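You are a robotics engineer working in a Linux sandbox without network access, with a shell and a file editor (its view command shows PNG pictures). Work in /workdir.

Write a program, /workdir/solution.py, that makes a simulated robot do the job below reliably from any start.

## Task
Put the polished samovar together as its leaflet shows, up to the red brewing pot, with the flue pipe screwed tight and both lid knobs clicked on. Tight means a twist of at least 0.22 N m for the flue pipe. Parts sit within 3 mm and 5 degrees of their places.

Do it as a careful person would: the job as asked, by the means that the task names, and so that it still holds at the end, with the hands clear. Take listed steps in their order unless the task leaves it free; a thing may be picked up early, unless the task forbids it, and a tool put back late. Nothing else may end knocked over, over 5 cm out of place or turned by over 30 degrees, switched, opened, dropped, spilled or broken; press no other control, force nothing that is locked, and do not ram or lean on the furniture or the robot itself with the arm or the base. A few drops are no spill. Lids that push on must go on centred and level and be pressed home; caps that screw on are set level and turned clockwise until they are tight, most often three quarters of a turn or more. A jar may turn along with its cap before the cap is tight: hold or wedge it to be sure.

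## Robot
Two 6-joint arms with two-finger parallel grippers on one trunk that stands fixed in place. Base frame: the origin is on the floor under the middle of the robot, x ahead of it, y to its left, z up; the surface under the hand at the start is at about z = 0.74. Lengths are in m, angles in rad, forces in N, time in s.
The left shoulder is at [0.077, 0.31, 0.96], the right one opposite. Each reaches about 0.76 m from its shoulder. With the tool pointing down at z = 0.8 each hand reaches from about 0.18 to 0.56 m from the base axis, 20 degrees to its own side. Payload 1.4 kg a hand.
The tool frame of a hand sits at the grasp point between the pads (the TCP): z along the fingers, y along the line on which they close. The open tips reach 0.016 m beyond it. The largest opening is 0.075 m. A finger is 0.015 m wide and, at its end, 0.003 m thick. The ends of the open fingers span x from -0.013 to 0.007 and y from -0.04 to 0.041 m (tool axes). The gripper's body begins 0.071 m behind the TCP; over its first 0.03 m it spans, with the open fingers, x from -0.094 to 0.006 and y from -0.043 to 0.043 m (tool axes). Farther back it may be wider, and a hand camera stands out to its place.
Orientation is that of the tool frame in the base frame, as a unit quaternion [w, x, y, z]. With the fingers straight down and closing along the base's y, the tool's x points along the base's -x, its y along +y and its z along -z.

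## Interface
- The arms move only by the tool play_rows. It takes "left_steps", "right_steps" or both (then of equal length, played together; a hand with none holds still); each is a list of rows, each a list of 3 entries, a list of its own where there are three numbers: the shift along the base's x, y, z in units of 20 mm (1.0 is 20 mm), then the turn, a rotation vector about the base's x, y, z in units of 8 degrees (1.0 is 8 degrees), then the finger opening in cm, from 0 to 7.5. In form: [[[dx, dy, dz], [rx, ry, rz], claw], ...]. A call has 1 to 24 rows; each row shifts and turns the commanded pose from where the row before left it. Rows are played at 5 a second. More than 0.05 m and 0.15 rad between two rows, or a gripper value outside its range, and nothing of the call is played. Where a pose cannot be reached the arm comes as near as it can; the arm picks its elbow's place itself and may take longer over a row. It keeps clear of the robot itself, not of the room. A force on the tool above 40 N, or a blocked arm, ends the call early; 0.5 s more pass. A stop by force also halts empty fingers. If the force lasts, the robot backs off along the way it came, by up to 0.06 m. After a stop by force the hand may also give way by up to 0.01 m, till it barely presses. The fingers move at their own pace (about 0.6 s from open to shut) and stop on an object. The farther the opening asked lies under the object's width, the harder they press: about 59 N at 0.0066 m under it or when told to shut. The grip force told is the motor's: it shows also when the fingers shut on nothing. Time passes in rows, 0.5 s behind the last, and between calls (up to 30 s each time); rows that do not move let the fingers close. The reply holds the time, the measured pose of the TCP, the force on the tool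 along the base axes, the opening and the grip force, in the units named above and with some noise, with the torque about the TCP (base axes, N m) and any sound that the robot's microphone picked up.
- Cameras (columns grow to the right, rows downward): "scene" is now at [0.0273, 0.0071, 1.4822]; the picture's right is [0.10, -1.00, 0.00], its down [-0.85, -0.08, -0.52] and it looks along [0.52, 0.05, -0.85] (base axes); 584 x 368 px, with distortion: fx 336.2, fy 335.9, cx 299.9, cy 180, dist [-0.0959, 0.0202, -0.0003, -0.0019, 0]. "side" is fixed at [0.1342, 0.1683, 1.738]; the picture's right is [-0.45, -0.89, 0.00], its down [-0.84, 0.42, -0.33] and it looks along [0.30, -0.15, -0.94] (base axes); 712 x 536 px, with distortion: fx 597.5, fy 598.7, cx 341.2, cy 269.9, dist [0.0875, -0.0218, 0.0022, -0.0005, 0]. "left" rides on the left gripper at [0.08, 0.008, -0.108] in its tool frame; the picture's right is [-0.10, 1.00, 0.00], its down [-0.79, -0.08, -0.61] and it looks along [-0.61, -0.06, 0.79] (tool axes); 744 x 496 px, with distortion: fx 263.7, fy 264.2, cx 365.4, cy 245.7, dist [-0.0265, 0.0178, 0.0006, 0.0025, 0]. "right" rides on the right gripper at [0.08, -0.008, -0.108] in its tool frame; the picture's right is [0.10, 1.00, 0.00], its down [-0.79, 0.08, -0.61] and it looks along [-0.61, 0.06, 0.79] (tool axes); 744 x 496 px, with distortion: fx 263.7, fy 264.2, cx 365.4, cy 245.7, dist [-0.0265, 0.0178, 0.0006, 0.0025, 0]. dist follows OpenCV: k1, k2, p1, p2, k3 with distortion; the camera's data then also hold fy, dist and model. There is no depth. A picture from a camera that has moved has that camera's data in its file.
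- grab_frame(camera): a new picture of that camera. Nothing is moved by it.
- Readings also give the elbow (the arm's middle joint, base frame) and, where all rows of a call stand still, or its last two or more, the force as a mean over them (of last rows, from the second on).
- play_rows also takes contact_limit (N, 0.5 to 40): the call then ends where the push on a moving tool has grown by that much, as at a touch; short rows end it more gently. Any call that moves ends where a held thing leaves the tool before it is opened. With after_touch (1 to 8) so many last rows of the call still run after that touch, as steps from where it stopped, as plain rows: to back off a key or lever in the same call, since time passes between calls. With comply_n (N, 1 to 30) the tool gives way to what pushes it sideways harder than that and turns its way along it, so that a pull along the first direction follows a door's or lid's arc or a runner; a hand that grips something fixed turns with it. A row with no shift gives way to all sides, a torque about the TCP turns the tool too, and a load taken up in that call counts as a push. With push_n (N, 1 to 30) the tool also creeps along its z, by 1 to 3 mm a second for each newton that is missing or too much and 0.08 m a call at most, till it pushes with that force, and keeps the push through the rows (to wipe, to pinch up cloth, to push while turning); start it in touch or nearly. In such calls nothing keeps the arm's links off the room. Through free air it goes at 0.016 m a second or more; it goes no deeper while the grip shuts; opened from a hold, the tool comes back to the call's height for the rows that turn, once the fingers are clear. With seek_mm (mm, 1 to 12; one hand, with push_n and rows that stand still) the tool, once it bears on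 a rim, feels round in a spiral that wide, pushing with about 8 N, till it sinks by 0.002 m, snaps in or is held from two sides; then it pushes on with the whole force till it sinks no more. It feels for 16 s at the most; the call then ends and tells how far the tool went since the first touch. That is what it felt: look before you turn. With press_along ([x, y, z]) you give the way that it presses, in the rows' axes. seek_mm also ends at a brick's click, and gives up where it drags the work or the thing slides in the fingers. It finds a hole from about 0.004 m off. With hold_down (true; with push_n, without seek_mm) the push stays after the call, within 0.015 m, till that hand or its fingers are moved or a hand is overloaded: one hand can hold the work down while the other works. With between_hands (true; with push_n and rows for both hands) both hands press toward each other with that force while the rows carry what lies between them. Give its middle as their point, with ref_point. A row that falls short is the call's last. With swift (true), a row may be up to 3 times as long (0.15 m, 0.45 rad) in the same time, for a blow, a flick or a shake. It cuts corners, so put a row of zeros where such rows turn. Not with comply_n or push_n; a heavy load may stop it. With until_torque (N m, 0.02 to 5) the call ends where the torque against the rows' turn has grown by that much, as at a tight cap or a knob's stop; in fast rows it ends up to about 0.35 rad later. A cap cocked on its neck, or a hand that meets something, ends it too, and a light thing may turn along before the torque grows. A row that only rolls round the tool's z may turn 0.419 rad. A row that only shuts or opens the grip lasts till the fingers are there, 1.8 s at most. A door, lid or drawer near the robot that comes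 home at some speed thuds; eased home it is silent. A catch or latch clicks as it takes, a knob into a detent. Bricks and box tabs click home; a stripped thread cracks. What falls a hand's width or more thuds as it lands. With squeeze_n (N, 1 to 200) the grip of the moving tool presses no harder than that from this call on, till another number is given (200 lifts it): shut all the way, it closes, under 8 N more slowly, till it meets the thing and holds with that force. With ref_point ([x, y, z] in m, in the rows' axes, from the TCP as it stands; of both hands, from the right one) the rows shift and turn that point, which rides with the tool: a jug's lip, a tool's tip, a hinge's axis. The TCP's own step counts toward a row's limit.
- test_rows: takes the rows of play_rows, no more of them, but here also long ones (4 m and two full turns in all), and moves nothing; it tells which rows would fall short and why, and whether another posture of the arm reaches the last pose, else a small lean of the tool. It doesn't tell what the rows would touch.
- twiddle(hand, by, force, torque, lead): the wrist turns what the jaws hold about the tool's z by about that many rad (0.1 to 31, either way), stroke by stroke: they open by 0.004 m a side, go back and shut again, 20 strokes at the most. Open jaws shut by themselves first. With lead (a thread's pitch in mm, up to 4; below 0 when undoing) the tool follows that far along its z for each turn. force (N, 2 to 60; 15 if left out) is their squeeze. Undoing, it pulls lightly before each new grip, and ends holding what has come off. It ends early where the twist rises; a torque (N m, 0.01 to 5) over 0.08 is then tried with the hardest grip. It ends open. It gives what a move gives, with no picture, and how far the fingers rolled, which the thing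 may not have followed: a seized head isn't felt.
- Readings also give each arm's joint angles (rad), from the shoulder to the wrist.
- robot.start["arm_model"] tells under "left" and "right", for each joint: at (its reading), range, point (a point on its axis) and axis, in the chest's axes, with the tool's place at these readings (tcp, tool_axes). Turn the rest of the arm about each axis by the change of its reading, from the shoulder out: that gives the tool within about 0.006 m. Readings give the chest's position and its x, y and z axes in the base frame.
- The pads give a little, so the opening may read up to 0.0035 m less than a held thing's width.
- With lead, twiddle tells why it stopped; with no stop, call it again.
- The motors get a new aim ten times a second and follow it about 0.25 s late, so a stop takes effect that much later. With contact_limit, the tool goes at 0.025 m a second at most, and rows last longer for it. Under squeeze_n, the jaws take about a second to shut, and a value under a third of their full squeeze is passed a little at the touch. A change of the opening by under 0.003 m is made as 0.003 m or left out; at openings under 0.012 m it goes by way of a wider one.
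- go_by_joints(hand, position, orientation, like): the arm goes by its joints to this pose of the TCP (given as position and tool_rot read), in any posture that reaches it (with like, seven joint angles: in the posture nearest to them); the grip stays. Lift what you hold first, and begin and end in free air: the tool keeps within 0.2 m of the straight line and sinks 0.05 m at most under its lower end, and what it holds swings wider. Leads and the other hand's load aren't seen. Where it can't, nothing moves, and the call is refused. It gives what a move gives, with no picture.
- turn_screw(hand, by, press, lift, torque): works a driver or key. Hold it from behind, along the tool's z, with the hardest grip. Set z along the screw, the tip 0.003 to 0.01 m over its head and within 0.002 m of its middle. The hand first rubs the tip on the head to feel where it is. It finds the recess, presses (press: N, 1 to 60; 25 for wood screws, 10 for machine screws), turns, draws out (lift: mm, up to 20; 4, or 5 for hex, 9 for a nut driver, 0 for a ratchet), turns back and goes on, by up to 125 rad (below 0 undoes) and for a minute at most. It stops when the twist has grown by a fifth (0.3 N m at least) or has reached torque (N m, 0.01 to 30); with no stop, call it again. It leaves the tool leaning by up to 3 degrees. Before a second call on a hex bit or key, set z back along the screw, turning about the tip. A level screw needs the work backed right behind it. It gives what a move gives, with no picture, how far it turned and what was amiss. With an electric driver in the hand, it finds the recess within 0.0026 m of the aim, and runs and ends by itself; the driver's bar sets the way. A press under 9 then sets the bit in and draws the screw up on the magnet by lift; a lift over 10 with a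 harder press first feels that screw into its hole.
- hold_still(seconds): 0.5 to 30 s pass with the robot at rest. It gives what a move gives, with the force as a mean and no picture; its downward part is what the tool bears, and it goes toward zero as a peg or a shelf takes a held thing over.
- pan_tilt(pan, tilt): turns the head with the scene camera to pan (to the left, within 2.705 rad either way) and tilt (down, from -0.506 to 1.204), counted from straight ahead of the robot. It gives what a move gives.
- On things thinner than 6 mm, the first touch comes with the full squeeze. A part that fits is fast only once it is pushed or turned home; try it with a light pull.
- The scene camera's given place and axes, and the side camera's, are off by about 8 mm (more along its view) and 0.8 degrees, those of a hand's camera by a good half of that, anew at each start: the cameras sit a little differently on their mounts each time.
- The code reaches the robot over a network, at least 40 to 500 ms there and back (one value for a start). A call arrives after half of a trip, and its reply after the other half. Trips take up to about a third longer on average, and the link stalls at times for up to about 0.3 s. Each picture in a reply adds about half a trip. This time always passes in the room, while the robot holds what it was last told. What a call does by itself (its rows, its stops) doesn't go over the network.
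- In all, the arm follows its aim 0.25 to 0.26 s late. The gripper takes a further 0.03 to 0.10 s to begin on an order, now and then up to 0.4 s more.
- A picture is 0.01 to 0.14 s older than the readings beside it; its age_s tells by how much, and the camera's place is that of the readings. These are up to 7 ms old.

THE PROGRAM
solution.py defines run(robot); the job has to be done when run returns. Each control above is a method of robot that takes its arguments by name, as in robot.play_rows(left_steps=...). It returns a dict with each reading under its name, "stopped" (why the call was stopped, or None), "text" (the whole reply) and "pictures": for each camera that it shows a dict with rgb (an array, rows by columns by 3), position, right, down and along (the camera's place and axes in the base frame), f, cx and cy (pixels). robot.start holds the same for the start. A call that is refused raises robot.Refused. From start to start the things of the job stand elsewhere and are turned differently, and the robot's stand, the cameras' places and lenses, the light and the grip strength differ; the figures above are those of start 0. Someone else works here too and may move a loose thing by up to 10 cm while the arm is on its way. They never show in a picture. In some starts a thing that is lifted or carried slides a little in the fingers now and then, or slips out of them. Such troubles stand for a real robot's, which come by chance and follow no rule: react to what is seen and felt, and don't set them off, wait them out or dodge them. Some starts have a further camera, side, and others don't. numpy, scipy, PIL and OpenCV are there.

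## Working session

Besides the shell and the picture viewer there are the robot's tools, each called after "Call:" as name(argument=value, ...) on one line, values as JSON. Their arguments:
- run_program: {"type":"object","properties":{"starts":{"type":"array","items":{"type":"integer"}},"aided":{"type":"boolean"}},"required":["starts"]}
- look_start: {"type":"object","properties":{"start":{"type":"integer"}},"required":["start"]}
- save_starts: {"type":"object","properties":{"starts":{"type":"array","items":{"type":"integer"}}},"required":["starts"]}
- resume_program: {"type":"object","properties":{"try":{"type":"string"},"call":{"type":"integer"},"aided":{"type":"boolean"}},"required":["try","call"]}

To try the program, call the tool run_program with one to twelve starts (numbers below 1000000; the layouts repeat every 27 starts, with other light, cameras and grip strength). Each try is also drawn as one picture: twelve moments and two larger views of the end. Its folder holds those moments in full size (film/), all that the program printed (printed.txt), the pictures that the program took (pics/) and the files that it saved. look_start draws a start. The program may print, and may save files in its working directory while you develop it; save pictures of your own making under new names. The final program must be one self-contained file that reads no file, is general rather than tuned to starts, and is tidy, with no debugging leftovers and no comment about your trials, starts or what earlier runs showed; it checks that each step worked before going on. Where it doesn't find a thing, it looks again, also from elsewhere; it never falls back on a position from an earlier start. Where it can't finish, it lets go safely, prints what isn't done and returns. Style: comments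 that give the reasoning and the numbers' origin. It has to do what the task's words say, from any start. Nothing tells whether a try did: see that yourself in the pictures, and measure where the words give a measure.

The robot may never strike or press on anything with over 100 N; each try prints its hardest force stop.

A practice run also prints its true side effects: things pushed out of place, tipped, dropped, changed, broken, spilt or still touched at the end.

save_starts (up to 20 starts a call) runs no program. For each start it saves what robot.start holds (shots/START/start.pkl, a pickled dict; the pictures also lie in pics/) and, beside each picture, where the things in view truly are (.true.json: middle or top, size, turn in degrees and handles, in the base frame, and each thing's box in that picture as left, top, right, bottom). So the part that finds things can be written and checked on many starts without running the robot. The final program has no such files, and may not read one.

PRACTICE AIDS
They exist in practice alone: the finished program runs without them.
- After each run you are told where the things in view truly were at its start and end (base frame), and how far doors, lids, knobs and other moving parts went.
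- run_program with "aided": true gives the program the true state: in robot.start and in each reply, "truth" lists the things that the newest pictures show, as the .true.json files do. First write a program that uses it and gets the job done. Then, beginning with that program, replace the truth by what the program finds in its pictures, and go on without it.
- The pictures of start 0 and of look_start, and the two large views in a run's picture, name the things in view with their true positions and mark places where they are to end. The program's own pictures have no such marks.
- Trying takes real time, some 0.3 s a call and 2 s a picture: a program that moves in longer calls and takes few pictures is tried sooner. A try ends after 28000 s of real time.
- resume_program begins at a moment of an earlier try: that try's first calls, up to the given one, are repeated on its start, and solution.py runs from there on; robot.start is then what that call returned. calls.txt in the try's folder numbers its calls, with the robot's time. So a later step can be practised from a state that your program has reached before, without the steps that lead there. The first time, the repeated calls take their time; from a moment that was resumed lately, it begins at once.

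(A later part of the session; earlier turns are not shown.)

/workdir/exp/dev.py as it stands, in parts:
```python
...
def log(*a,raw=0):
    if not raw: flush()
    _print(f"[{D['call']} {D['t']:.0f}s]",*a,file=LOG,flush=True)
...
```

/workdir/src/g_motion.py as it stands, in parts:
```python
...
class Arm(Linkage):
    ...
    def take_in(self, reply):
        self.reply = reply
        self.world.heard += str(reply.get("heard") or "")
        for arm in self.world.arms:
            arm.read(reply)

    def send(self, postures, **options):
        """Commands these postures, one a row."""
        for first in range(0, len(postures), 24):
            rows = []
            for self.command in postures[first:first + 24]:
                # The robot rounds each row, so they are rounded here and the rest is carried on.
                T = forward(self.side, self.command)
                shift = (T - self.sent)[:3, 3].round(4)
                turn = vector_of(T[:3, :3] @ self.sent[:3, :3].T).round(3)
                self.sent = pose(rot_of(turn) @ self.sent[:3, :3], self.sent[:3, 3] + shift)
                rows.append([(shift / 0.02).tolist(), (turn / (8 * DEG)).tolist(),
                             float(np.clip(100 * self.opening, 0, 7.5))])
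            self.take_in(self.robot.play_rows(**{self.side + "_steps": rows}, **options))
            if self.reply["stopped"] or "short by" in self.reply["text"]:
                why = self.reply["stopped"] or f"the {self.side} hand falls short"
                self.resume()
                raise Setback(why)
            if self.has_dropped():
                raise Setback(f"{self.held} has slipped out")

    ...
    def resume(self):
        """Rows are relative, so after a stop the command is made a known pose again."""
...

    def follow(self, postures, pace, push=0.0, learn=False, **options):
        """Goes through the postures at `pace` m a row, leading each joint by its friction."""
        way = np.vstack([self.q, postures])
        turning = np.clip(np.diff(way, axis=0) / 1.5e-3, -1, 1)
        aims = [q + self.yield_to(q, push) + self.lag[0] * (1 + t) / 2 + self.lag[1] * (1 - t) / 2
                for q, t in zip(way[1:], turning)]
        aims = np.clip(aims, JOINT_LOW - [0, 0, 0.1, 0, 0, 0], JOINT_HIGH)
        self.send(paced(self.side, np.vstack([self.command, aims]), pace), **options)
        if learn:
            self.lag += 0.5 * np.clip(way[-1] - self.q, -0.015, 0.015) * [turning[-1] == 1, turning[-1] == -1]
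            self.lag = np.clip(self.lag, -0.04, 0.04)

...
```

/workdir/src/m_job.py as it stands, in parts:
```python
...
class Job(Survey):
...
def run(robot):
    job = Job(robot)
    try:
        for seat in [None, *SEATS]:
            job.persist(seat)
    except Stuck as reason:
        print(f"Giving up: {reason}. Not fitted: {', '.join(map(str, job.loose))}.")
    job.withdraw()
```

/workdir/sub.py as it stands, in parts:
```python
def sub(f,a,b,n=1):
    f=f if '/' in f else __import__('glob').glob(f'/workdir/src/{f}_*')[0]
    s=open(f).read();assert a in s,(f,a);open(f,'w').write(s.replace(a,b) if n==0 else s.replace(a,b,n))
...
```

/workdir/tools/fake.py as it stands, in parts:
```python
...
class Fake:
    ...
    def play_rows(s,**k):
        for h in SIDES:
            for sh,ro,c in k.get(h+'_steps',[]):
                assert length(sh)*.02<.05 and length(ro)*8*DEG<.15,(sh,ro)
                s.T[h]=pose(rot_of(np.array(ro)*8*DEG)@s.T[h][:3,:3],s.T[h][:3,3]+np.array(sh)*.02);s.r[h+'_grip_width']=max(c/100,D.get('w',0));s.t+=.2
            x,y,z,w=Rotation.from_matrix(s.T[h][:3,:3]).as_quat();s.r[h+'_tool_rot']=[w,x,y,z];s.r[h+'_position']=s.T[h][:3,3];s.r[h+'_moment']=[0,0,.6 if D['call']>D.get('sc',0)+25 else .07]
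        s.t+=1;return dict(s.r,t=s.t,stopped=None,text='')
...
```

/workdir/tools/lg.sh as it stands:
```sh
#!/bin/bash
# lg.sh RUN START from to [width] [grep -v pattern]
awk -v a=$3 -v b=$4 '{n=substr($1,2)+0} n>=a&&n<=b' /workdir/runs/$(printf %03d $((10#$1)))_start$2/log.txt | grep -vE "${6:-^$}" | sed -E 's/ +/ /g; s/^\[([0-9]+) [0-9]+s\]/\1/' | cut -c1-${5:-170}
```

```bash
cd /workdir; cat src/a_math.py src/c_arm.py; sed -n '/^class Outline/,$p' src/e_picture.py | tail -n +20
```

```text
import collections
import contextlib
import dataclasses
import functools
import itertools

import cv2
import numpy as np
from scipy.spatial import ConvexHull, cKDTree
from scipy.spatial.transform import Rotation

MM = 1e-3
DEG = np.pi / 180
TABLE_Z = 0.74
EX, EY, EZ = np.eye(3)


# ----------------------------------------------------------------------------
# Poses (4 x 4 matrices) and small changes of them ([shift, rotation vector])
# ----------------------------------------------------------------------------

def rot_x(a):
    c, s = np.cos(a), np.sin(a)
    return np.array([[1, 0, 0], [0, c, -s], [0, s, c]])


def rot_y(a):
    c, s = np.cos(a), np.sin(a)
    return np.array([[c, 0, s], [0, 1, 0], [-s, 0, c]])


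def rot_z(a):
    c, s = np.cos(a), np.sin(a)
    return np.array([[c, -s, 0], [s, c, 0], [0, 0, 1]])


def rot_of(vector):
    return cv2.Rodrigues(np.array(vector, float))[0]


def vector_of(rot):
    return Rotation.from_matrix(rot).as_rotvec()


def pose(rot=np.eye(3), at=(0, 0, 0)):
    out = np.eye(4)
    out[:3, :3], out[:3, 3] = rot, at
    return out


def inverse(T):
    return pose(T[:3, :3].T, -T[:3, :3].T @ T[:3, 3])


def apply(T, points):
    return np.asarray(points) @ T[:3, :3].T + T[:3, 3]


def shifted(T, by):
    return pose(T[:3, :3], T[:3, 3] + by)


def nudged(T, change):
    """T after a small change given in T's own axes."""
    return T @ pose(rot_of(change[3:]), change[:3])


def change_between(A, B):
    """The change that `nudged` needs to get from A to B."""
    D = inverse(A) @ B
    return np.concatenate([D[:3, 3], vector_of(D[:3, :3])])


def skew(v):
    return np.array([[0, -v[2], v[1]], [v[2], 0, -v[0]], [-v[1], v[0], 0]])


def adjoint(T):
    """Expresses a small change of the frame T as a change of the frame it is given in."""
    out = np.zeros((6, 6))
    out[:3, :3] = out[3:, 3:] = T[:3, :3]
    out[:3, 3:] = skew(T[:3, 3]) @ T[:3, :3]
    return out


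def length(v):
    return np.sqrt(np.square(v).sum(-1))


def unit(v):
    v = np.asarray(v, float)
    return v / (length(v)[..., None] + 1e-12)


def angle_between(a, b):
    return np.arccos(np.clip(unit(a) @ unit(b), -1, 1))


def wrap(angle, period=2 * np.pi):
    return (angle + period / 2) % period - period / 2


def bearing(v):
    return np.arctan2(v[1], v[0])


def swing(a, b):
    """The shortest rotation that takes direction a to direction b."""
    return rot_of(unit(np.cross(a, b)) * angle_between(a, b))


def ramp(x, zero, one):
    return np.clip((x - zero) / (one - zero), 0, 1)


# ----------------------------------------------------------------------------
# The arms' geometry (from robot.start["arm_model"], with all joints at zero)
# ----------------------------------------------------------------------------

SIDES = {"left": 1, "right": -1}
UPPER_ARM, FOREARM, WRIST = 0.264, np.array([-0.06, 0, 0.245]), 0.074
TOOL = np.array([0.044, 0, 0.1663])  # from where the last two axes cross to the TCP
LINKS = [0.02 * EX, UPPER_ARM * EZ, FOREARM, WRIST * EZ, 0 * EZ, TOOL]
JOINTS = [(rot_z, 2), (rot_y, 1), (rot_y, 1), (rot_y, 1), (rot_x, 0), (rot_z, 2)]
# The first joint is kept to the front, the second off the trunk, and the elbow short of
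# straight (0.24), where it would flip.
JOINT_LOW = np.array([-1.75, -0.75, 0.50, -1.536, -1.536, -2.059])
JOINT_HIGH = np.array([1.75, 1.62, 2.75, 1.536, 1.536, 2.059])
DOWN = np.diag([-1.0, 1.0, -1.0])


def shoulder(side):
    return np.array([0.06, 0.3 * SIDES[side], 0.96])


def joints_read(side, reply):
    """The six moving joints, with the same signs for both arms."""
    j, s = reply[side + "_joint angles"], -SIDES[side]
    return np.array([s * j[0], j[1], j[3], j[4], s * (j[5] - np.pi / 2), s * j[6]])


def chain(side, q):
    """The frames behind the six joints, then the tool's."""
    rot, at, frames = np.eye(3), shoulder(side), []
    for (turn, _), angle, link in zip(JOINTS, q, LINKS):
        rot = rot @ turn(angle)
        frames.append(pose(rot, at))
        at = at + rot @ link
    return frames + [pose(rot, at)]


def forward(side, q):
    return chain(side, q)[-1]


def jacobian(frames):
    """Change of the tool, in its own axes, for each rad of each joint."""
    axes = np.array([T[:3, k] for T, (_, k) in zip(frames, JOINTS)])
    levers = frames[-1][:3, 3] - np.array(frames)[:-1, :3, 3]
    rot = frames[-1][:3, :3]
    return np.hstack([np.cross(axes, levers) @ rot, axes @ rot]).T


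def joints_for(side, T):
    """The elbow-up posture that puts the tool at T; out of range where there is none."""
    x, y, z = T[:3, 3] - T[:3, :3] @ TOOL - shoulder(side)
    heading = np.arctan2(y, x)
    rot = rot_z(-heading) @ T[:3, :3]
    pitch = (np.arctan2(rot[0, 2], rot[2, 2]) + 1) % (2 * np.pi) - 1
    out, up = np.hypot(x, y) - 0.02 - WRIST * np.sin(pitch), z - WRIST * np.cos(pitch)
    fore = np.hypot(FOREARM[0], FOREARM[2])
    cos = (out * out + up * up - UPPER_ARM ** 2 - fore ** 2) / (2 * UPPER_ARM * fore)
    bend = np.arccos(max(cos, -1)) if cos < 1 else 1 - cos
    lift = np.arctan2(out, up) - np.arctan2(fore * np.sin(bend), UPPER_ARM + fore * np.cos(bend))
    elbow = bend - np.arctan2(FOREARM[0], FOREARM[2])
    return np.array([heading, lift, elbow, pitch - lift - elbow,
                     np.arctan2(-rot[1, 2], np.hypot(rot[1, 0], rot[1, 1])),
                     np.arctan2(rot[1, 0], rot[1, 1])])


def slack(q):
    """How far the nearest joint is from the end of its range, or the elbow from folding the hand onto the upper arm."""
    return min((q - JOINT_LOW).min(), (JOINT_HIGH - q).min(), 2.8 - q[2] - q[3] / 2)


def gravity_torques(frames, load):
    """N m on each joint from rough link masses, and from `load` kg at the TCP."""
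    at = np.array(frames)[:, :3, 3]
    weights = [(1, 1.2, (at[1] + at[2]) / 2), (2, 1.0, (at[2] + at[3]) / 2), (3, 0.8, at[4]),
               (5, 0.9, apply(frames[6], [-0.044, 0, -0.11])), (5, load, at[6])]
    torques = np.zeros(6)
    for link, kg, centre in weights:
        for j in range(1, link + 1):
            axis, lever = frames[j][:3, JOINTS[j][1]], centre - at[j]
            torques[j] += 9.81 * kg * (lever[0] * axis[1] - lever[1] * axis[0])
    return torques


def _finger(sign):
    """A finger in the tool's frame (mm), with its pad at y = 0; measured in the hand cameras."""
    def level(z, front, back, inner, outer):
        return [(x, sign * y, z) for x in (front, back) for y in (inner, outer)]
    tip, bend, root = (level(15.4, 6.4, -5, 0, 3), level(-6.2, 6.4, -23.4, 0.2, 6.3),
                       level(-40, 7.2, -55.3, 2.8, 17.7))
    base = [Hull(HAND, level(-39, 8, -56, 2, 19) + level(-52, 9, -94, 2, 24) + level(-62, 9, -94, 2, 24))]
    slide = box(HAND, (-14, 9), (-48, 24), (-71, -55)) if sign > 0 else box(HAND, (-94, -74), (-24, 48), (-71, -55))
    return Shape(Hull(HAND, tip + bend), Hull(HAND, bend + root), rough=base + [slide])


FINGERS = {sign: _finger(sign) for sign in (-1, 1)}
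PALM = Shape(rough=[box(HAND, (-95, 7), (-50, 50), (-87, -64)), rod(HAND, (-44, 0, -87), (-44, 0, -186), 30),
                    box(HAND, (-92, -72), (-22, 22), (-105, -87))])
CAMERA_STALK = Shape(rough=[rod(HAND, (-16, 0, -116), (72, 0, -116), 12), Hull(HAND, [
    (x, y, z) for x, z in ((96.6, -95.2), (63.4, -120.8), (110.6, -113.4), (77.4, -139)) for y in (-22, 22)])])
# The links in their joints' frames, as (joint, from, to, radius) in mm.
LIMBS = [(0, (0, 0, -60), (20, 0, 0), 55), (1, (0, 0, 0), (0, 0, 264), 50), (2, (0, 0, 0), (-60, 0, 60), 50),
         (2, (-60, 0, 60), (-60, 0, 245), 40), (3, (0, 0, -10), (0, 0, 45), 48), (3, (-80, 0, 74), (-35, 0, 74), 38)]
LIMB_SHAPES = [(j, Shape(rough=[rod(HAND, a - 0.6 * r * unit(np.subtract(b, a)),
                                    b + 0.6 * r * unit(np.subtract(b, a)), r)])) for j, a, b, r in LIMBS]
TRUNK = Shape(box(HAND, (-80, 161), (-415, 415), (805, 890)),
              rough=[box(HAND, (-80, 125), (-400, 400), (740, 805)), rod(HAND, (-40, 0, 890), (-40, 0, 1400), 45)])


        rays = unit(np.vstack([points, points - aside, points + aside])) @ camera[:3, :3].T
        t, finish, owner = (a.reshape(3, -1) for a in cast(camera[:3, 3], rays, placed))
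        own = owner[1:] == 0
        covered = (t[0] < depth - 1.2 * MM) | (~own & (t[1:] < depth - 2 * MM)).any(0)
        keep = ~covered & own.any(0)

        self.local, self.pixels, self.normals = local[keep], pixels[keep], normals[keep]
        self.finish = finish[1:, keep]
        self.outward = np.sign(t[2] - t[1])[keep] * (np.abs(t[2] - t[1]) > 3 * MM)[keep]
        rate = rate[keep] @ seen_as[:3, :3]
        self.jacobian = np.hstack([rate, np.cross(self.local, rate)])
        # The mix of the three looks that tells the two sides apart best, scaled to give 1.
        step = LOOKS[self.finish[1]] - LOOKS[self.finish[0]]
        mix = step / np.square(LOOKS_SPREAD[self.finish]).sum(0)
        power = (mix * step).sum(1)
        self.signed = power > 2.5
        self.mix = self.signed[:, None] * mix / (power[:, None] + 1e-9)

    def evidence(self, step, pick=slice(None)):
        """0 to 1: how much a step in the looks is that of the expected edge, and that of any edge."""
        expected = ramp(np.einsum("nmi,ni->nm", step, self.mix[pick]), 0.1, 0.55)
        return expected, ramp(length(step * [1, 2.5, 2.5]), 0.025, 0.14) * np.where(self.signed[pick, None], 0.3, 1)

    def best_shift(self, picture, spread):
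        """The shift in pixels that lays the outline best on the picture; `spread` is its covariance."""
        reach = np.clip(3.5 * np.sqrt(np.diag(spread)), 3, 60)
        stride = np.clip(reach.max() / 20, 1, 2)
        shifts = np.mgrid[-reach[0]:reach[0]:stride, -reach[1]:reach[1]:stride].reshape(2, -1).T
        pick = slice(None, None, len(self.pixels) // 150 + 1)
        pixels, aside = self.pixels[pick, None] + shifts, 2 * self.normals[pick, None]
        found = np.maximum(*self.evidence(sampled(picture.looks, pixels + aside) - sampled(picture.looks, pixels - aside), pick))
        score = np.average(found, 0, np.where(self.signed[pick], 1, 0.3))
        odd = np.einsum("ni,ij,nj->n", shifts, np.linalg.inv(spread + np.eye(2)), shifts)
        return shifts[np.argmax(score - 0.01 * odd)]

    def candidates(self, picture, reach):
        """Offsets along each normal at which the picture has a fitting edge, and their weights."""
        offsets = np.arange(-int(2 * reach) - 4, int(2 * reach) + 5) / 2
        line = self.pixels[:, None] + offsets[:, None] * self.normals[:, None]
        across = self.normals[:, None, ::-1] * [1, -1]
        plain, looks = (sum(sampled(image, line + k * across) for k in (-1, 0, 1)) / 3
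                        for image in (picture.plain, picture.looks))
        # Colour is blurred over some pixels and brightness is not: the one picks, the other places.
        steep = length((plain[:, 2:] - plain[:, :-2]) * [1, 0.8, 0.6])
        left, mid, right = steep[:, 2:-4], steep[:, 3:-3], steep[:, 4:-2]
        wide = self.evidence(looks[:, 8:] - looks[:, :-8])[0]
        narrow = self.evidence(looks[:, 6:-2] - looks[:, 2:-6])[1]
        weight = np.maximum(wide, narrow) * mid / (mid + 0.01 + 0.035 * plain[:, 4:-4, 0])
        weight *= (mid > left) & (mid >= right)
        exact = offsets[4:-4] + np.clip(0.25 * (right - left) / (2 * mid - left - right + 1e-9), -1, 1)
        best = np.argsort(-weight / (1 + (exact / reach) ** 2), 1)[:, :4]
        return np.take_along_axis(exact, best, 1), np.take_along_axis(weight, best, 1)


def matched(offsets, weights, expected, blur):
    """Each point's likely edge offset, and how sure the match is, at a tolerance of `blur` px."""
    near = weights * np.exp(-0.5 * np.square((offsets - expected[:, None]) / blur))
    total = near.sum(1)
    return (near * offsets).sum(1) / (total + 1e-12), total / (total + 0.15)
```

```bash
cd /workdir && cat src/f_world.py; sed -n 1,22p src/d_shapes.py; sed -n '/^def handle_shape/,$p' src/d_shapes.py
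```

```text
# ----------------------------------------------------------------------------
# What is known of the scene. One Kalman filter holds the arms' and cameras'
# calibration together with the parts' poses, so that a hand's place relative to
# a part is known to a fraction of a millimetre though neither is in the room.
# ----------------------------------------------------------------------------

def spread(shift_mm, turn_deg):
    """Six standard deviations, from one or three of each kind."""
    return np.concatenate([np.broadcast_to(shift_mm, 3) * MM, np.broadcast_to(turn_deg, 3) * DEG])


class Body:
    """Something whose pose relative to a parent is estimated. Without a parent it is in the room."""

    def __init__(self, world, parent, local, doubt=None, shape=None):
        self.world, self.parent, self.local, self.shape = world, parent, local, shape
        self.slot = None if doubt is None else world.enrol(self, doubt)

    def pose(self):
        return self.parent.pose() @ self.local if self.parent else self.local

    def sensitivity(self):
        """How the pose changes with each number that the filter estimates."""
        out = (adjoint(inverse(self.local)) @ self.parent.sensitivity() if self.parent
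               else np.zeros((6, len(self.world.cov))))
        if self.slot:
            out[:, self.slot] += np.eye(6)
        return out

    def correct(self, step):
        self.local = nudged(self.local, step)

    def root(self):
        return self.parent.root() if self.parent else self

    def rides_on(self, other):
        return self is other or bool(self.parent and self.parent.rides_on(other))


class Linkage(Body):
    """An arm. Its true tool pose follows from the motors' readings and from `local`: the error of
    its base (6), the joints' offsets (6), their sag under gravity (3) and their present play (6)."""

    PLAY = np.array([0.07, 0.08, 0.08, 0.12, 0.12, 0.2]) * DEG
    BACKLASH = 0.15 * DEG  # of the first joint, either way; gravity takes up that of the others

    def __init__(self, world, side, start):
        doubt = np.concatenate([spread(12, 0.8), np.array([1, 1, 1, 3.5, 3, 3]) * DEG,
                                np.array([0.05, 0.12, 0.3]) * DEG, self.PLAY])
        super().__init__(world, None, np.zeros(21), doubt)
        self.side, self.load, self.q = side, 0.0, joints_read(side, start)
        self.fingers = {sign: Body(world, self, pose(), shape=FINGERS[sign]) for sign in FINGERS}
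        self.read(start)
        self.mount = inverse(forward(side, self.q)) @ Picture(start["pictures"][side]).told
        self.camera = Body(world, self, self.mount, spread((3, 3, 6), 0.45))
        self.q_seen = self.q

    def read(self, reply):
        w, x, y, z = reply[self.side + "_tool_rot"]
        self.reading = pose(Rotation.from_quat([x, y, z, w]).as_matrix(), reply[self.side + "_position"])
        self.read_pose(self.reading)
        self.width = reply[self.side + "_grip_width"]
        for sign, finger in self.fingers.items():
            finger.local = pose(at=sign * self.width / 2 * EY)

    def read_pose(self, T):
        q = joints_for(self.side, T)
        q[0] = np.clip(self.q[0], q[0] - self.BACKLASH, q[0] + self.BACKLASH)
        self.q = q
        self.torques = gravity_torques(chain(self.side, self.q), self.load)
        self.correct(0)

    def correct(self, step):
        self.local = self.local + step
        root = pose(at=shoulder(self.side))
        self.base = nudged(root, self.local[:6]) @ inverse(root)
        self.frames = self.frames_at(self.q, self.torques)

    def offsets(self, torques):
        return self.local[6:12] + self.local[15:] + np.r_[0, self.local[12:15], 0, 0] * torques

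    def frames_at(self, q, torques=None):
        offsets = self.offsets(self.torques if torques is None else torques)
        return [self.base @ T for T in chain(self.side, q + offsets)]

    def posture(self, T):
        """The readings at which the tool truly is at T."""
        return joints_for(self.side, inverse(self.base) @ T) - self.offsets(self.torques)

    def pose(self):
        return self.frames[-1]

    def sensitivity(self):
        out, joints = np.zeros((6, len(self.world.cov))), jacobian(self.frames)
        out[:, self.slot] = np.hstack([adjoint(inverse(self.pose()) @ self.base @ pose(at=shoulder(self.side))),
                                       joints, joints[:, 1:4] * self.torques[1:4], joints])
        return out

    def renew_play(self):
        """A joint that has moved since the last picture sits elsewhere in its play."""
        moved = np.abs(self.q - self.q_seen)
        kept = np.exp(-moved / 0.03 - moved.max() / 0.3)
        index = np.arange(self.slot.stop - 6, self.slot.stop)
        cov = self.world.cov
        cov[index] *= kept[:, None]
        cov[:, index] *= kept
        cov[index, index] += (1 - kept ** 2) * self.PLAY ** 2
        self.correct(np.r_[np.zeros(15), (kept - 1) * self.local[15:]])
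        self.q_seen = self.q

    def shapes(self, q=None, stalk=True):
        """All that the arm is made of, with poses: as it stands, or in the posture q."""
        frames = self.frames if q is None else self.frames_at(q)
        return ([(finger.shape, frames[-1] @ finger.local) for finger in self.fingers.values()]
                + [(PALM, frames[-1])] + [(CAMERA_STALK, frames[-1])] * stalk
                + [(shape, frames[j]) for j, shape in LIMB_SHAPES])


# A part that is where it is thought to be shows about 0.7 of its edges; up to 0.3 are matched by chance.
FITS, CHANCE = 0.45, 0.3
Trial = collections.namedtuple("Trial", "evidence quality pose state")


class World:
    def __init__(self):
        self.cov = np.zeros((0, 0))
        self.bodies, self.arms, self.things = [], [], []
        self.clutter = []  # clouds of points that stand for things outside the job
        self.heard = ""
        self.heading = 0.0  # of the table, which may stand askew to the robot
        self.table_edges = []
        self.trunk = Body(self, None, pose(), spread((8, 8, 1), (0.1, 0.1, 0.7)), TRUNK)

    def enrol(self, body, doubt):
        known = len(self.cov)
        self.cov = np.pad(self.cov, (0, len(doubt)))
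        self.cov[known:, known:] = np.diag(np.square(doubt))
        self.bodies.append(body)
        return slice(known, len(self.cov))

    def correct(self, step):
        for body in self.bodies:
            body.correct(step[body.slot])

    def relation(self, base, body):
        """The pose of `body` in the frame of `base` (None: the room), and its sensitivity."""
        if base is None:
            return body.pose(), body.sensitivity()
        T = inverse(base.pose()) @ body.pose()
        return T, body.sensitivity() - adjoint(inverse(T)) @ base.sensitivity()

    def doubt(self, base, body):
        H = self.relation(base, body)[1]
        return np.sqrt(np.diag(H @ self.cov @ H.T))

    def attach(self, body, parent):
        """From now on `body` moves with `parent`; what is known of it is kept."""
        local, H = self.relation(parent, body)
        F = np.eye(len(self.cov))
        F[body.slot] = H
        self.cov = F @ self.cov @ F.T
        body.parent, body.local = parent, local

    def turn(self, body, by):
        """Takes `body` to lie another way round: changed by the pose `by`, in its own axes."""
        A = adjoint(inverse(by))
        self.cov[body.slot] = A @ self.cov[body.slot]
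        self.cov[:, body.slot] = self.cov[:, body.slot] @ A.T
        body.local = body.local @ by

    def loosen(self, body, doubt, about=None):
        """Allows for `body` having moved by `doubt`, in the axes of the pose `about`."""
        A = np.eye(6) if about is None else adjoint(inverse(body.pose()) @ about)
        self.cov[body.slot, body.slot] += A * np.square(doubt) @ A.T

    def reset(self, body, parent, local, doubt, about=None):
        """Forgets what was known of `body`."""
        body.parent, body.local = parent, local
        self.cov[body.slot], self.cov[:, body.slot] = 0, 0
        self.loosen(body, doubt, about)

    def insist(self, base, body, T, doubt, about):
        """Takes it as measured that `body` is at T, relative to `base`, within `doubt` in the axes of `about`."""
        A = adjoint(inverse(about) @ body.pose())
        H = A @ self.relation(base, body)[1]
        gain = np.linalg.solve(H @ self.cov @ H.T + np.diag(np.square(doubt)), H @ self.cov).T
        self.correct(gain @ A @ change_between(body.pose(), T))
        self.shrink(gain @ H @ self.cov)

    def shrink(self, by):
        self.cov = self.cov - (by + by.T) / 2

    def placed(self, camera, first=None):
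        """Every shape that `camera` may see, with its pose."""
        bodies = [first, self.trunk] + [thing for thing in self.things if thing.found]
        return ([(body.shape, body.pose()) for body in dict.fromkeys(bodies) if body]
                + [item for arm in self.arms for item in arm.shapes(stalk=camera is not arm.camera)])

    def outline(self, picture, body):
        return Outline(picture, picture.camera.pose(), self.placed(picture.camera, body))

    def in_plain_view(self, picture, body):
        """Whether most of `body` should show."""
        camera = picture.camera.pose()
        rays = apply(body.pose(), body.shape.coarse_skin) - camera[:3, 3]
        free = cast(camera[:3, 3], unit(rays), self.placed(picture.camera, body)[1:])[0] > length(rays)
        return (free & picture.holds(picture.project(rays @ camera[:3, :3]))).mean() > 0.5

    def state(self):
        return self.cov.copy(), [(body.parent, body.local) for body in self.bodies]

    def restore(self, state):
        self.cov = state[0].copy()
        for body, (parent, local) in zip(self.bodies, state[1]):
            body.parent, body.local = parent, local
        for arm in self.arms:
            arm.correct(0)

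    def trials(self, pictures, body, guesses):
        """Fits `body` to some pictures once for each of `guesses`, and gives the outcomes, the best first.
        A guess changes what is assumed beforehand, and returns by how much better its fit has to be."""
        before, trials = self.state(), []
        for guess in guesses:
            handicap = guess()
            qualities, counts = np.array([self._fit(picture, body) for picture in pictures]).T
            if counts.any():
                quality = np.average(qualities, weights=np.sqrt(counts))
                trials.append(Trial((quality - handicap - CHANCE) * counts.sum(), quality, body.pose(), self.state()))
            self.restore(before)
        return sorted(trials, key=lambda trial: -trial.evidence)

    def sight(self, pictures, body, guesses=(lambda: 0,)):
        """Corrects the estimate by the best of the trials, if that fits. Gives its quality,
        or None if too little of the body is in view to tell."""
        for best in self.trials(pictures, body, guesses):
            if best.quality > FITS:
                self.restore(best.state)
            return best.quality

    def _fit(self, picture, body):
        """The quality of the fit to one picture, and how much it counts."""
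        camera, outline = picture.camera, self.outline(picture, body)
        if len(outline.pixels) < 12:
            return 0, 0
        seen_as, H = self.relation(camera, body)
        prior, total = H @ self.cov @ H.T + 1e-12 * np.eye(6), np.zeros(len(self.cov))

        # Far from its expected place, a body is first looked for as a whole.
        middle = outline.local.mean(0)
        moves = [picture.project(apply(nudged(seen_as, 1e-5 * e), middle)) for e in np.eye(7, 6)]
        A = (np.array(moves[:6]) - moves[6]).T / 1e-5
        left = prior
        if np.trace(A @ prior @ A.T) > 2 ** 2:
            weight = np.linalg.inv(A @ prior @ A.T + 0.3 * np.eye(2))
            total = self.cov @ H.T @ A.T @ weight @ outline.best_shift(picture, A @ prior @ A.T)
            left = prior - prior @ A.T @ weight @ A @ prior
            self.correct(total)
            outline = None
        J = (outline or self.outline(picture, body)).jacobian
        blur = np.clip(1.5 * np.sqrt(np.sum(J @ left * J) / max(len(J), 1)), 1.4, 5)

        while blur > 0.5:
            outline = outline or self.outline(picture, body)
            if len(outline.pixels) < 12:
                return 0, 0
            # Three more unknowns take up what all edges share: a shift and a swelling, in pixels.
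            J = np.column_stack([outline.jacobian, outline.normals, outline.outward])
            H = self.relation(camera, body)[1]
            stiff = np.diag(np.r_[np.zeros(6), 1 / 0.15 ** 2, 1 / 0.15 ** 2, 1 / 0.2 ** 2])
            stiff[:6, :6] = np.linalg.inv(H @ self.cov @ H.T + 1e-12 * np.eye(6))
            offsets, weights = outline.candidates(picture, 2.5 * blur + 1.5)
            now = fit = np.r_[H @ total, 0, 0, 0]
            # Edges are good to about 0.45 px, the shapes to 0.2 mm, and errors are alike over some 12 px.
            variance = (0.45 ** 2 + np.square(0.2 * MM * length(J[:, :3]))) * 12 / outline.spacing
            for tolerance in np.repeat([blur, max(0.7 * blur, 0.6)], 4):
                found, sure = matched(offsets, weights, J @ (fit - now), tolerance)
                w = sure * np.where(outline.signed, 1, 0.4) / variance
                information = stiff + J.T * w @ J
                fit = np.linalg.solve(information, J.T @ (w * (found + J @ now)))
            gain = self.cov @ H.T @ stiff[:6, :6]
            self.correct(gain @ fit[:6] - total)
            total = gain @ fit[:6]
            telling = np.where(outline.signed, 1, 0.25)
            blur, outline = blur / 2, None
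        odd = fit[:6] @ stiff[:6, :6] @ fit[:6]
        learnt = np.linalg.inv(stiff[:6, :6]) - np.linalg.inv(information)[:6, :6]
        self.shrink(gain @ learnt @ gain.T)
        return np.average(sure, weights=telling) * ramp(odd, 90, 40), telling.sum()


# ----------------------------------------------------------------------------
# The parts' shapes (mm), as measured in close views of the hand cameras. Each
# stands on z = 0 and is turned as the leaflet's view from above shows it.
# ----------------------------------------------------------------------------

FORKS = (68, 128)  # along the polishing holder


def tube(finish, knots):
    """Rods through (x, y, z, radius) knots."""
    return [rod(finish, a[:3], b[:3], a[3], b[3]) for a, b in zip(knots, knots[1:])]


def foot_shape():
    plate = [(0, 9), (56, 9), (60, 10.9), (60, 14.8), (42.2, 19.9), (28.3, 26.7), (29, 28.5), (29, 30), (22, 30),
             (22, 38.1), (20.1, 40.1), (4.7, 40.1, STEEL), (4.7, 71, STEEL), (3.7, 72, STEEL), (0, 72)]
    pad = [(0, 0), (5.8, 0), (8.4, 3), (8.4, 10), (0, 10)]
    return Shape(Lathe(BRASS, plate), *(Lathe(BLACK, pad, 46.2 * rot_z(k * np.pi / 3) @ EX) for k in range(6)))


def ring_shape():
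    return Shape(Lathe(BRASS, [(23.4, 0), (27, 0), (27, 24), (23.4, 24), (22.8, 22), (22.8, 2)]))
def handle_shape():
    """Unlike the others it lies along z, with its middle at 0."""
    half = [(8.5, 7.1), (7.9, 13), (5.7, 18.2)]
    return Shape(Lathe(BLACK, [(0, -27, BRASS), (2.8, -27, BRASS), (2.8, -18.2), *((r, -z) for r, z in half[::-1]),
                               *half, (2.8, 18.2, BRASS), (2.8, 27, BRASS), (0, 27)]))


def key_shape():
    stem = [(0, 0), (3.8, 0), (4.8, 1), (4.8, 19), (8.5, 19), (8.5, 20.7), (4, 23.2), (0, 23.2)]
    loop = [(2.3, -2.4), (7.2, -2.4), (7.2, 2.4), (2.3, 2.4)]
    return Shape(box(BRASS, (-4.1, 4.1), (-2.4, 2.4), (22, 43)), Lathe(BRASS, stem),
                 *(Lathe(BRASS, loop, (x, 0, z), EY) for x, z in ((-8.4, 36.9), (8.4, 36.9), (0, 47.8))))


def lid_shape():
    plate = [(18.4, 9.3), (49, 4), (49, 0), (53, 0), (53, 6), (60, 6), (60, 8.3), (40, 11.6), (22, 16), (22, 26), (18.4, 26)]
    pin = [(0, 9), (6.4, 9), (6.4, 13), (2.6, 13), (2.6, 20.5), (1.9, 21.5), (0, 21.5)]
    return Shape(Lathe(BRASS, plate), Lathe(BRASS, pin, (-44, 0, 0)), Lathe(BRASS, pin, (44, 0, 0)))


def knob_shape():
    return Shape(Lathe(BLACK, [(0, 0), (6.4, 0), (8.6, 7), (8.9, 13), (8.2, 16.5), (4.5, 18.8), (0, 19)]))


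def crown_shape():
    return Shape(Lathe(BRASS, [(18.3, 0), (22.9, 0), (22.9, 16.5), (29.4, 19.2), (30, 29), (28.3, 29), (27, 22), (17.7, 22)]))


def pot_shape():
    outside = [(0, 0), (25, 0), (25, 8.2), (30.9, 15), (33.9, 23), (35.2, 31), (33.3, 40), (29.7, 48), (22, 54.9), (22, 58)]
    inside = [(r, z, TIN) for r, z in ((19, 58), (19, 52), (32, 36), (30, 18), (20, 4), (0, 4))]
    spout = [(-33, 0, 23.6, 7.4), (-45.3, 0, 30.6, 5.4), (-50.4, 0, 46.1, 4.1), (-57.8, 0, 53.6, 3.4)]
    bow = [(x, 0, z, 3.6) for x, z in ((29, 45.5), (44.8, 49.5), (53.9, 45.3), (56.3, 35.3), (53, 27.7), (45.8, 24), (32, 20.6))]
    return Shape(Lathe(RED, outside + inside), *tube(RED, spout), *tube(RED, bow))


def cap_shape():
    return Shape(Lathe(RED, [(0, 0), (16.5, 0), (16.5, 7), (23, 7), (23, 8.4), (13, 13), (4.8, 14.7), (6.3, 18),
                             (7.3, 22), (7.5, 26), (4.4, 28.5), (0, 29)]))


def holder_shape():
    """Its block is at x = 0, and the handles lie in its forks."""
    fork = ((-11.9, -3.7, 23.6), (-3.7, 3.7, 13.6), (3.7, 11.9, 23.6))
    return Shape(box(WOOD, (-24, 160), (-32, 32), (0, 4.5)), box(WOOD, (-19.7, 19.7), (-19.8, 19.8), (4.5, 26)),
                 *(box(WOOD, (x + a, x + b), (sy * 19.7, sy * 23.4), (4.5, top))
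                   for a, b, top in fork for x in FORKS for sy in (-1, 1)))


def leaflet_shape():
    """A board that faces -x and leans back by 28 degrees. Its most colourful drawings serve as marks."""
    def on_board(right, up, out):
        return rot_y(28 * DEG) @ [-out, -right, up]

    def drawing(finish, right, up, half_width, half_height):
        return Hull(finish, [on_board(right + half_width * np.cos(a), up + half_height * np.sin(a), out)
                             for a in np.arange(10) * np.pi / 5 for out in (0, 0.3 + 0.3 * (finish == RED))])
    brass = [(-151, 216, 40, 22), (-50, 233, 14, 12), (50, 227, 14, 14), (-50, 156, 15, 9), (151, 146, 15, 13),
             (49, 43, 17, 27), (151, 61, 24, 24)]
    red = [(49, 80, 10, 10), (151, 61, 14, 14), (-52, 54, 12, 9), (-52, 23, 20, 12), (-152, 68, 7, 7)]
    board = Hull(WHITE, [on_board(*corner) for corner in itertools.product((-210, 210), (3, 302), (0, -5))])
    return Shape(*(drawing(BRASS, *mark) for mark in brass), *(drawing(RED, *mark) for mark in red), rough=[board])
```

```bash
cd /workdir && export OMP_NUM_THREADS=1 && grep -l "bear 32" runs/03*/log.txt runs/02[6-9]*/log.txt; grep -h "bear \(8\|12\|16\|20\|24\|28\) " runs/03[0-3]*/log.txt | awk '{print $4}' | sort | uniq -c; cat tools/mk.py; python - <<'EOF'
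from sub import *
sub('a','''import collections
import contextlib''','''"""Puts the samovar together as its leaflet shows.

The head camera finds the parts, and the hand cameras fit each part's edges closely. The foot is set
down where both arms reach it. Then each part in turn is picked up, steered into its seat while the
other hand watches, fastened if need be, and checked. A step that fails is tried again.
"""

import collections
import contextlib''')
sub('g','''            self.take_in(self.robot.play_rows(**{self.side + "_steps": rows}, **options))
            if self.reply["stopped"] or "short by" in self.reply["text"]:
                why = self.reply["stopped"] or f"the {self.side} hand falls short"
                self.resume()''','''            try:
                self.take_in(self.robot.play_rows(**{self.side + "_steps": rows}))
                why = self.reply["stopped"] or "short by" in self.reply["text"] and f"the {self.side} hand falls short"
            except self.robot.Refused as refusal:
                why = str(refusal)
            if why:
                self.resume()''')
sub('g','def send(self, postures, **options):','def send(self, postures):')
sub('g','def follow(self, postures, pace, push=0.0, learn=False, **options):','def follow(self, postures, pace, push=0.0, learn=False):')
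sub('g','np.vstack([self.command, aims]), pace), **options)','np.vstack([self.command, aims]), pace))')
sub('m','''    except Stuck as reason:
''','''    except Exception as reason:  # whatever has gone wrong, the hands still have to let go safely
''')
EOF
grep -n "contact_limit\|until_torque\|\*\*options" src/*.py; cat >> exp/e3.py <<'EOF'
_persist2=Job.persist
def persist(h,seat=None):
    try: _persist2(h,seat)
    except Exception:
        import traceback;log(traceback.format_exc());raise
Job.persist=persist
EOF
python tools/mk.py exp/dev.py exp/e3.py; timeout 200 python tools/fake.py "[24]" 2>&1 | tail -5 | cut -c1-250; sed -n 1,216p src/b_solid.py | awk 'length>128' ; awk 'length>128 {print FILENAME": "FNR": "length}' src/*.py
```

```text
runs/031_start45/log.txt
runs/027_start42/log.txt
     86 12
      7 16
      1 20
      1 24
      1 28
     89 8
import sys,glob,json
# usage: mk.py [extra files...]
src=''
for f in sorted(glob.glob('/workdir/src/*.py')):
    if f.endswith('e_picture.py') and not glob.glob('/workdir/src/d_shapes.py'):
        m=open('/workdir/exp/models.py').read().split('\n');m[2]='PV='+open('/workdir/exp/params.json').read();src+='\n'.join(m)+'\nSHAPES={k:build(k) for k in KIND.values()}\n'
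    src+=open(f).read()
for f in sys.argv[1:]: src+=open(f).read()+'\n'
open('/workdir/solution.py','w').write(src.rstrip()+'\n')
src/g_motion.py:100:    def glide(self, T, pace=8 * MM, **options):
src/g_motion.py:105:        self.follow(postures, pace, **options)
src/h_parts.py:32:def grips(*size, tilts=(-30, -15, 0, 12, 24, 34, 41, 47, 52), **options):
src/h_parts.py:33:    return [Grip(tilt, *size, **options) for tilt in tilts]
24 cpu 18 sim 849 lid:l1 foot:l0 ring:l2 crown:l0 urn:l0 pipe:l2 pipe:l1 handle:r4 handle:r4 key:r2 lid:l1 knob:l2 knob:l1 crown:l0 pot:r2 cap:r1 []
src/d_shapes.py: 76: 129
src/e_picture.py: 173: 129
src/m_job.py: 104: 129
src/m_job.py: 183: 136
src/m_job.py: 294: 130
```

```bash
cd /workdir && n=$(grep "bear 32" runs/027_start42/log.txt | head -1 | sed -E 's/^\[([0-9]+).*/\1/'); sh tools/lg.sh 27 42 $((n-12)) $((n+12)) 200 | cut -c1-200; grep "END knob" runs/027_start42/log.txt
```

```text
989 look lr urn54 pipe74 urn65 pipe51 | lid q67 d0.0,0.0 [345.3 29.8 893.3] t0.1 true [344. 26.] [893. 919.] t0 y-133.0 | knob q36 d0.0,0.0 [374.8 62.8 920.1] t0.1 true [376. 49.] [915. 944.] t71 y-17
990 glide l err [ 2.3 -1.1 -0.5] z 912.6 [4.8, -1.6, 1.6] 
991 glide l err [ 2.4 -2.4 3.1] z 909.3 [-0.3, -0.5, 0.8] 
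992 glide l err [ 2.7 -1.7 2.6] z 908.8 [-0.4, 0.7, -0.4] 
993 bear 3 z 908.5 [1.3, -0.4, 2.1]
994 bear 8 z 904.1 [1.6, -1.5, 5.0]
995 bear 12 z 903.4 [1.4, 0.0, 9.6]
996 bear 16 z 902.1 [0.9, 0.7, 14.3]
997 bear 20 z 900.9 [-1.0, -0.1, 19.0]
998 bear 24 z 896.4 [-1.3, 2.0, 20.8]
999 bear 28 z 893.9 [-0.1, 0.9, 26.2]
1000 bear 32 z 893.0 [-1.9, 0.2, 29.2]
1002 bear 2 z 903.3 [-0.8, 0.3, 5.3]
1004 opening 30.0 width 30.4 0.0
1005 glide l err [ 1.1 0.3 -0.5] z 960.9 [-1.0, -0.5, -2.4] 
1007 look lr urn60 pipe68 urn65 pipe61 | lid q67 d0.1,0.0 [345.6 29.8 893.3] t0.1 true [344. 25.] [893. 919.] t0 y-132.0 | knob q40 d0.0,0.0 [378.7 60.5 903.3] t0.3 true [378. 46.] [899. 927.] t79 y-1
1007 SITS knob [ 2.3 -1.8 -2.9 0.2 0.3 -0.2]
1007 PRINT Trying again: the lid knob does not sit right
1008 way r 1 [-1.3 -0.1 1.8 1.2 -0. -0. ]
1010 glide l err [ 0.8 -0.1 -1.4] z 1019.9 [-4.7, 0.3, -3.3] 
1011 look s urn71 pipe73 lid77 foot83 hold77 pot74 key64 hand76 hand78 crow73 cap80 knob39 | knob q75 d8.9,4.1 [379.2 51.7 903.9] t4.2 true [378. 46.] [899. 927.] t79 y-173.0
1011 MOVE knob right cost 1.4 tilt 24 w 18 from [378.7 60.5] to [376. 61.6 906.2]
1011 way l 1 [ 1.3 -0.1 1.8 1.2 0. 0. ]
[1290 1715s] END knob [-92.1   1.4   8. ] yaw 0 tilt 75
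[1290 1715s] END knob [-4.1  1.4  8. ] yaw 0 tilt 75
```

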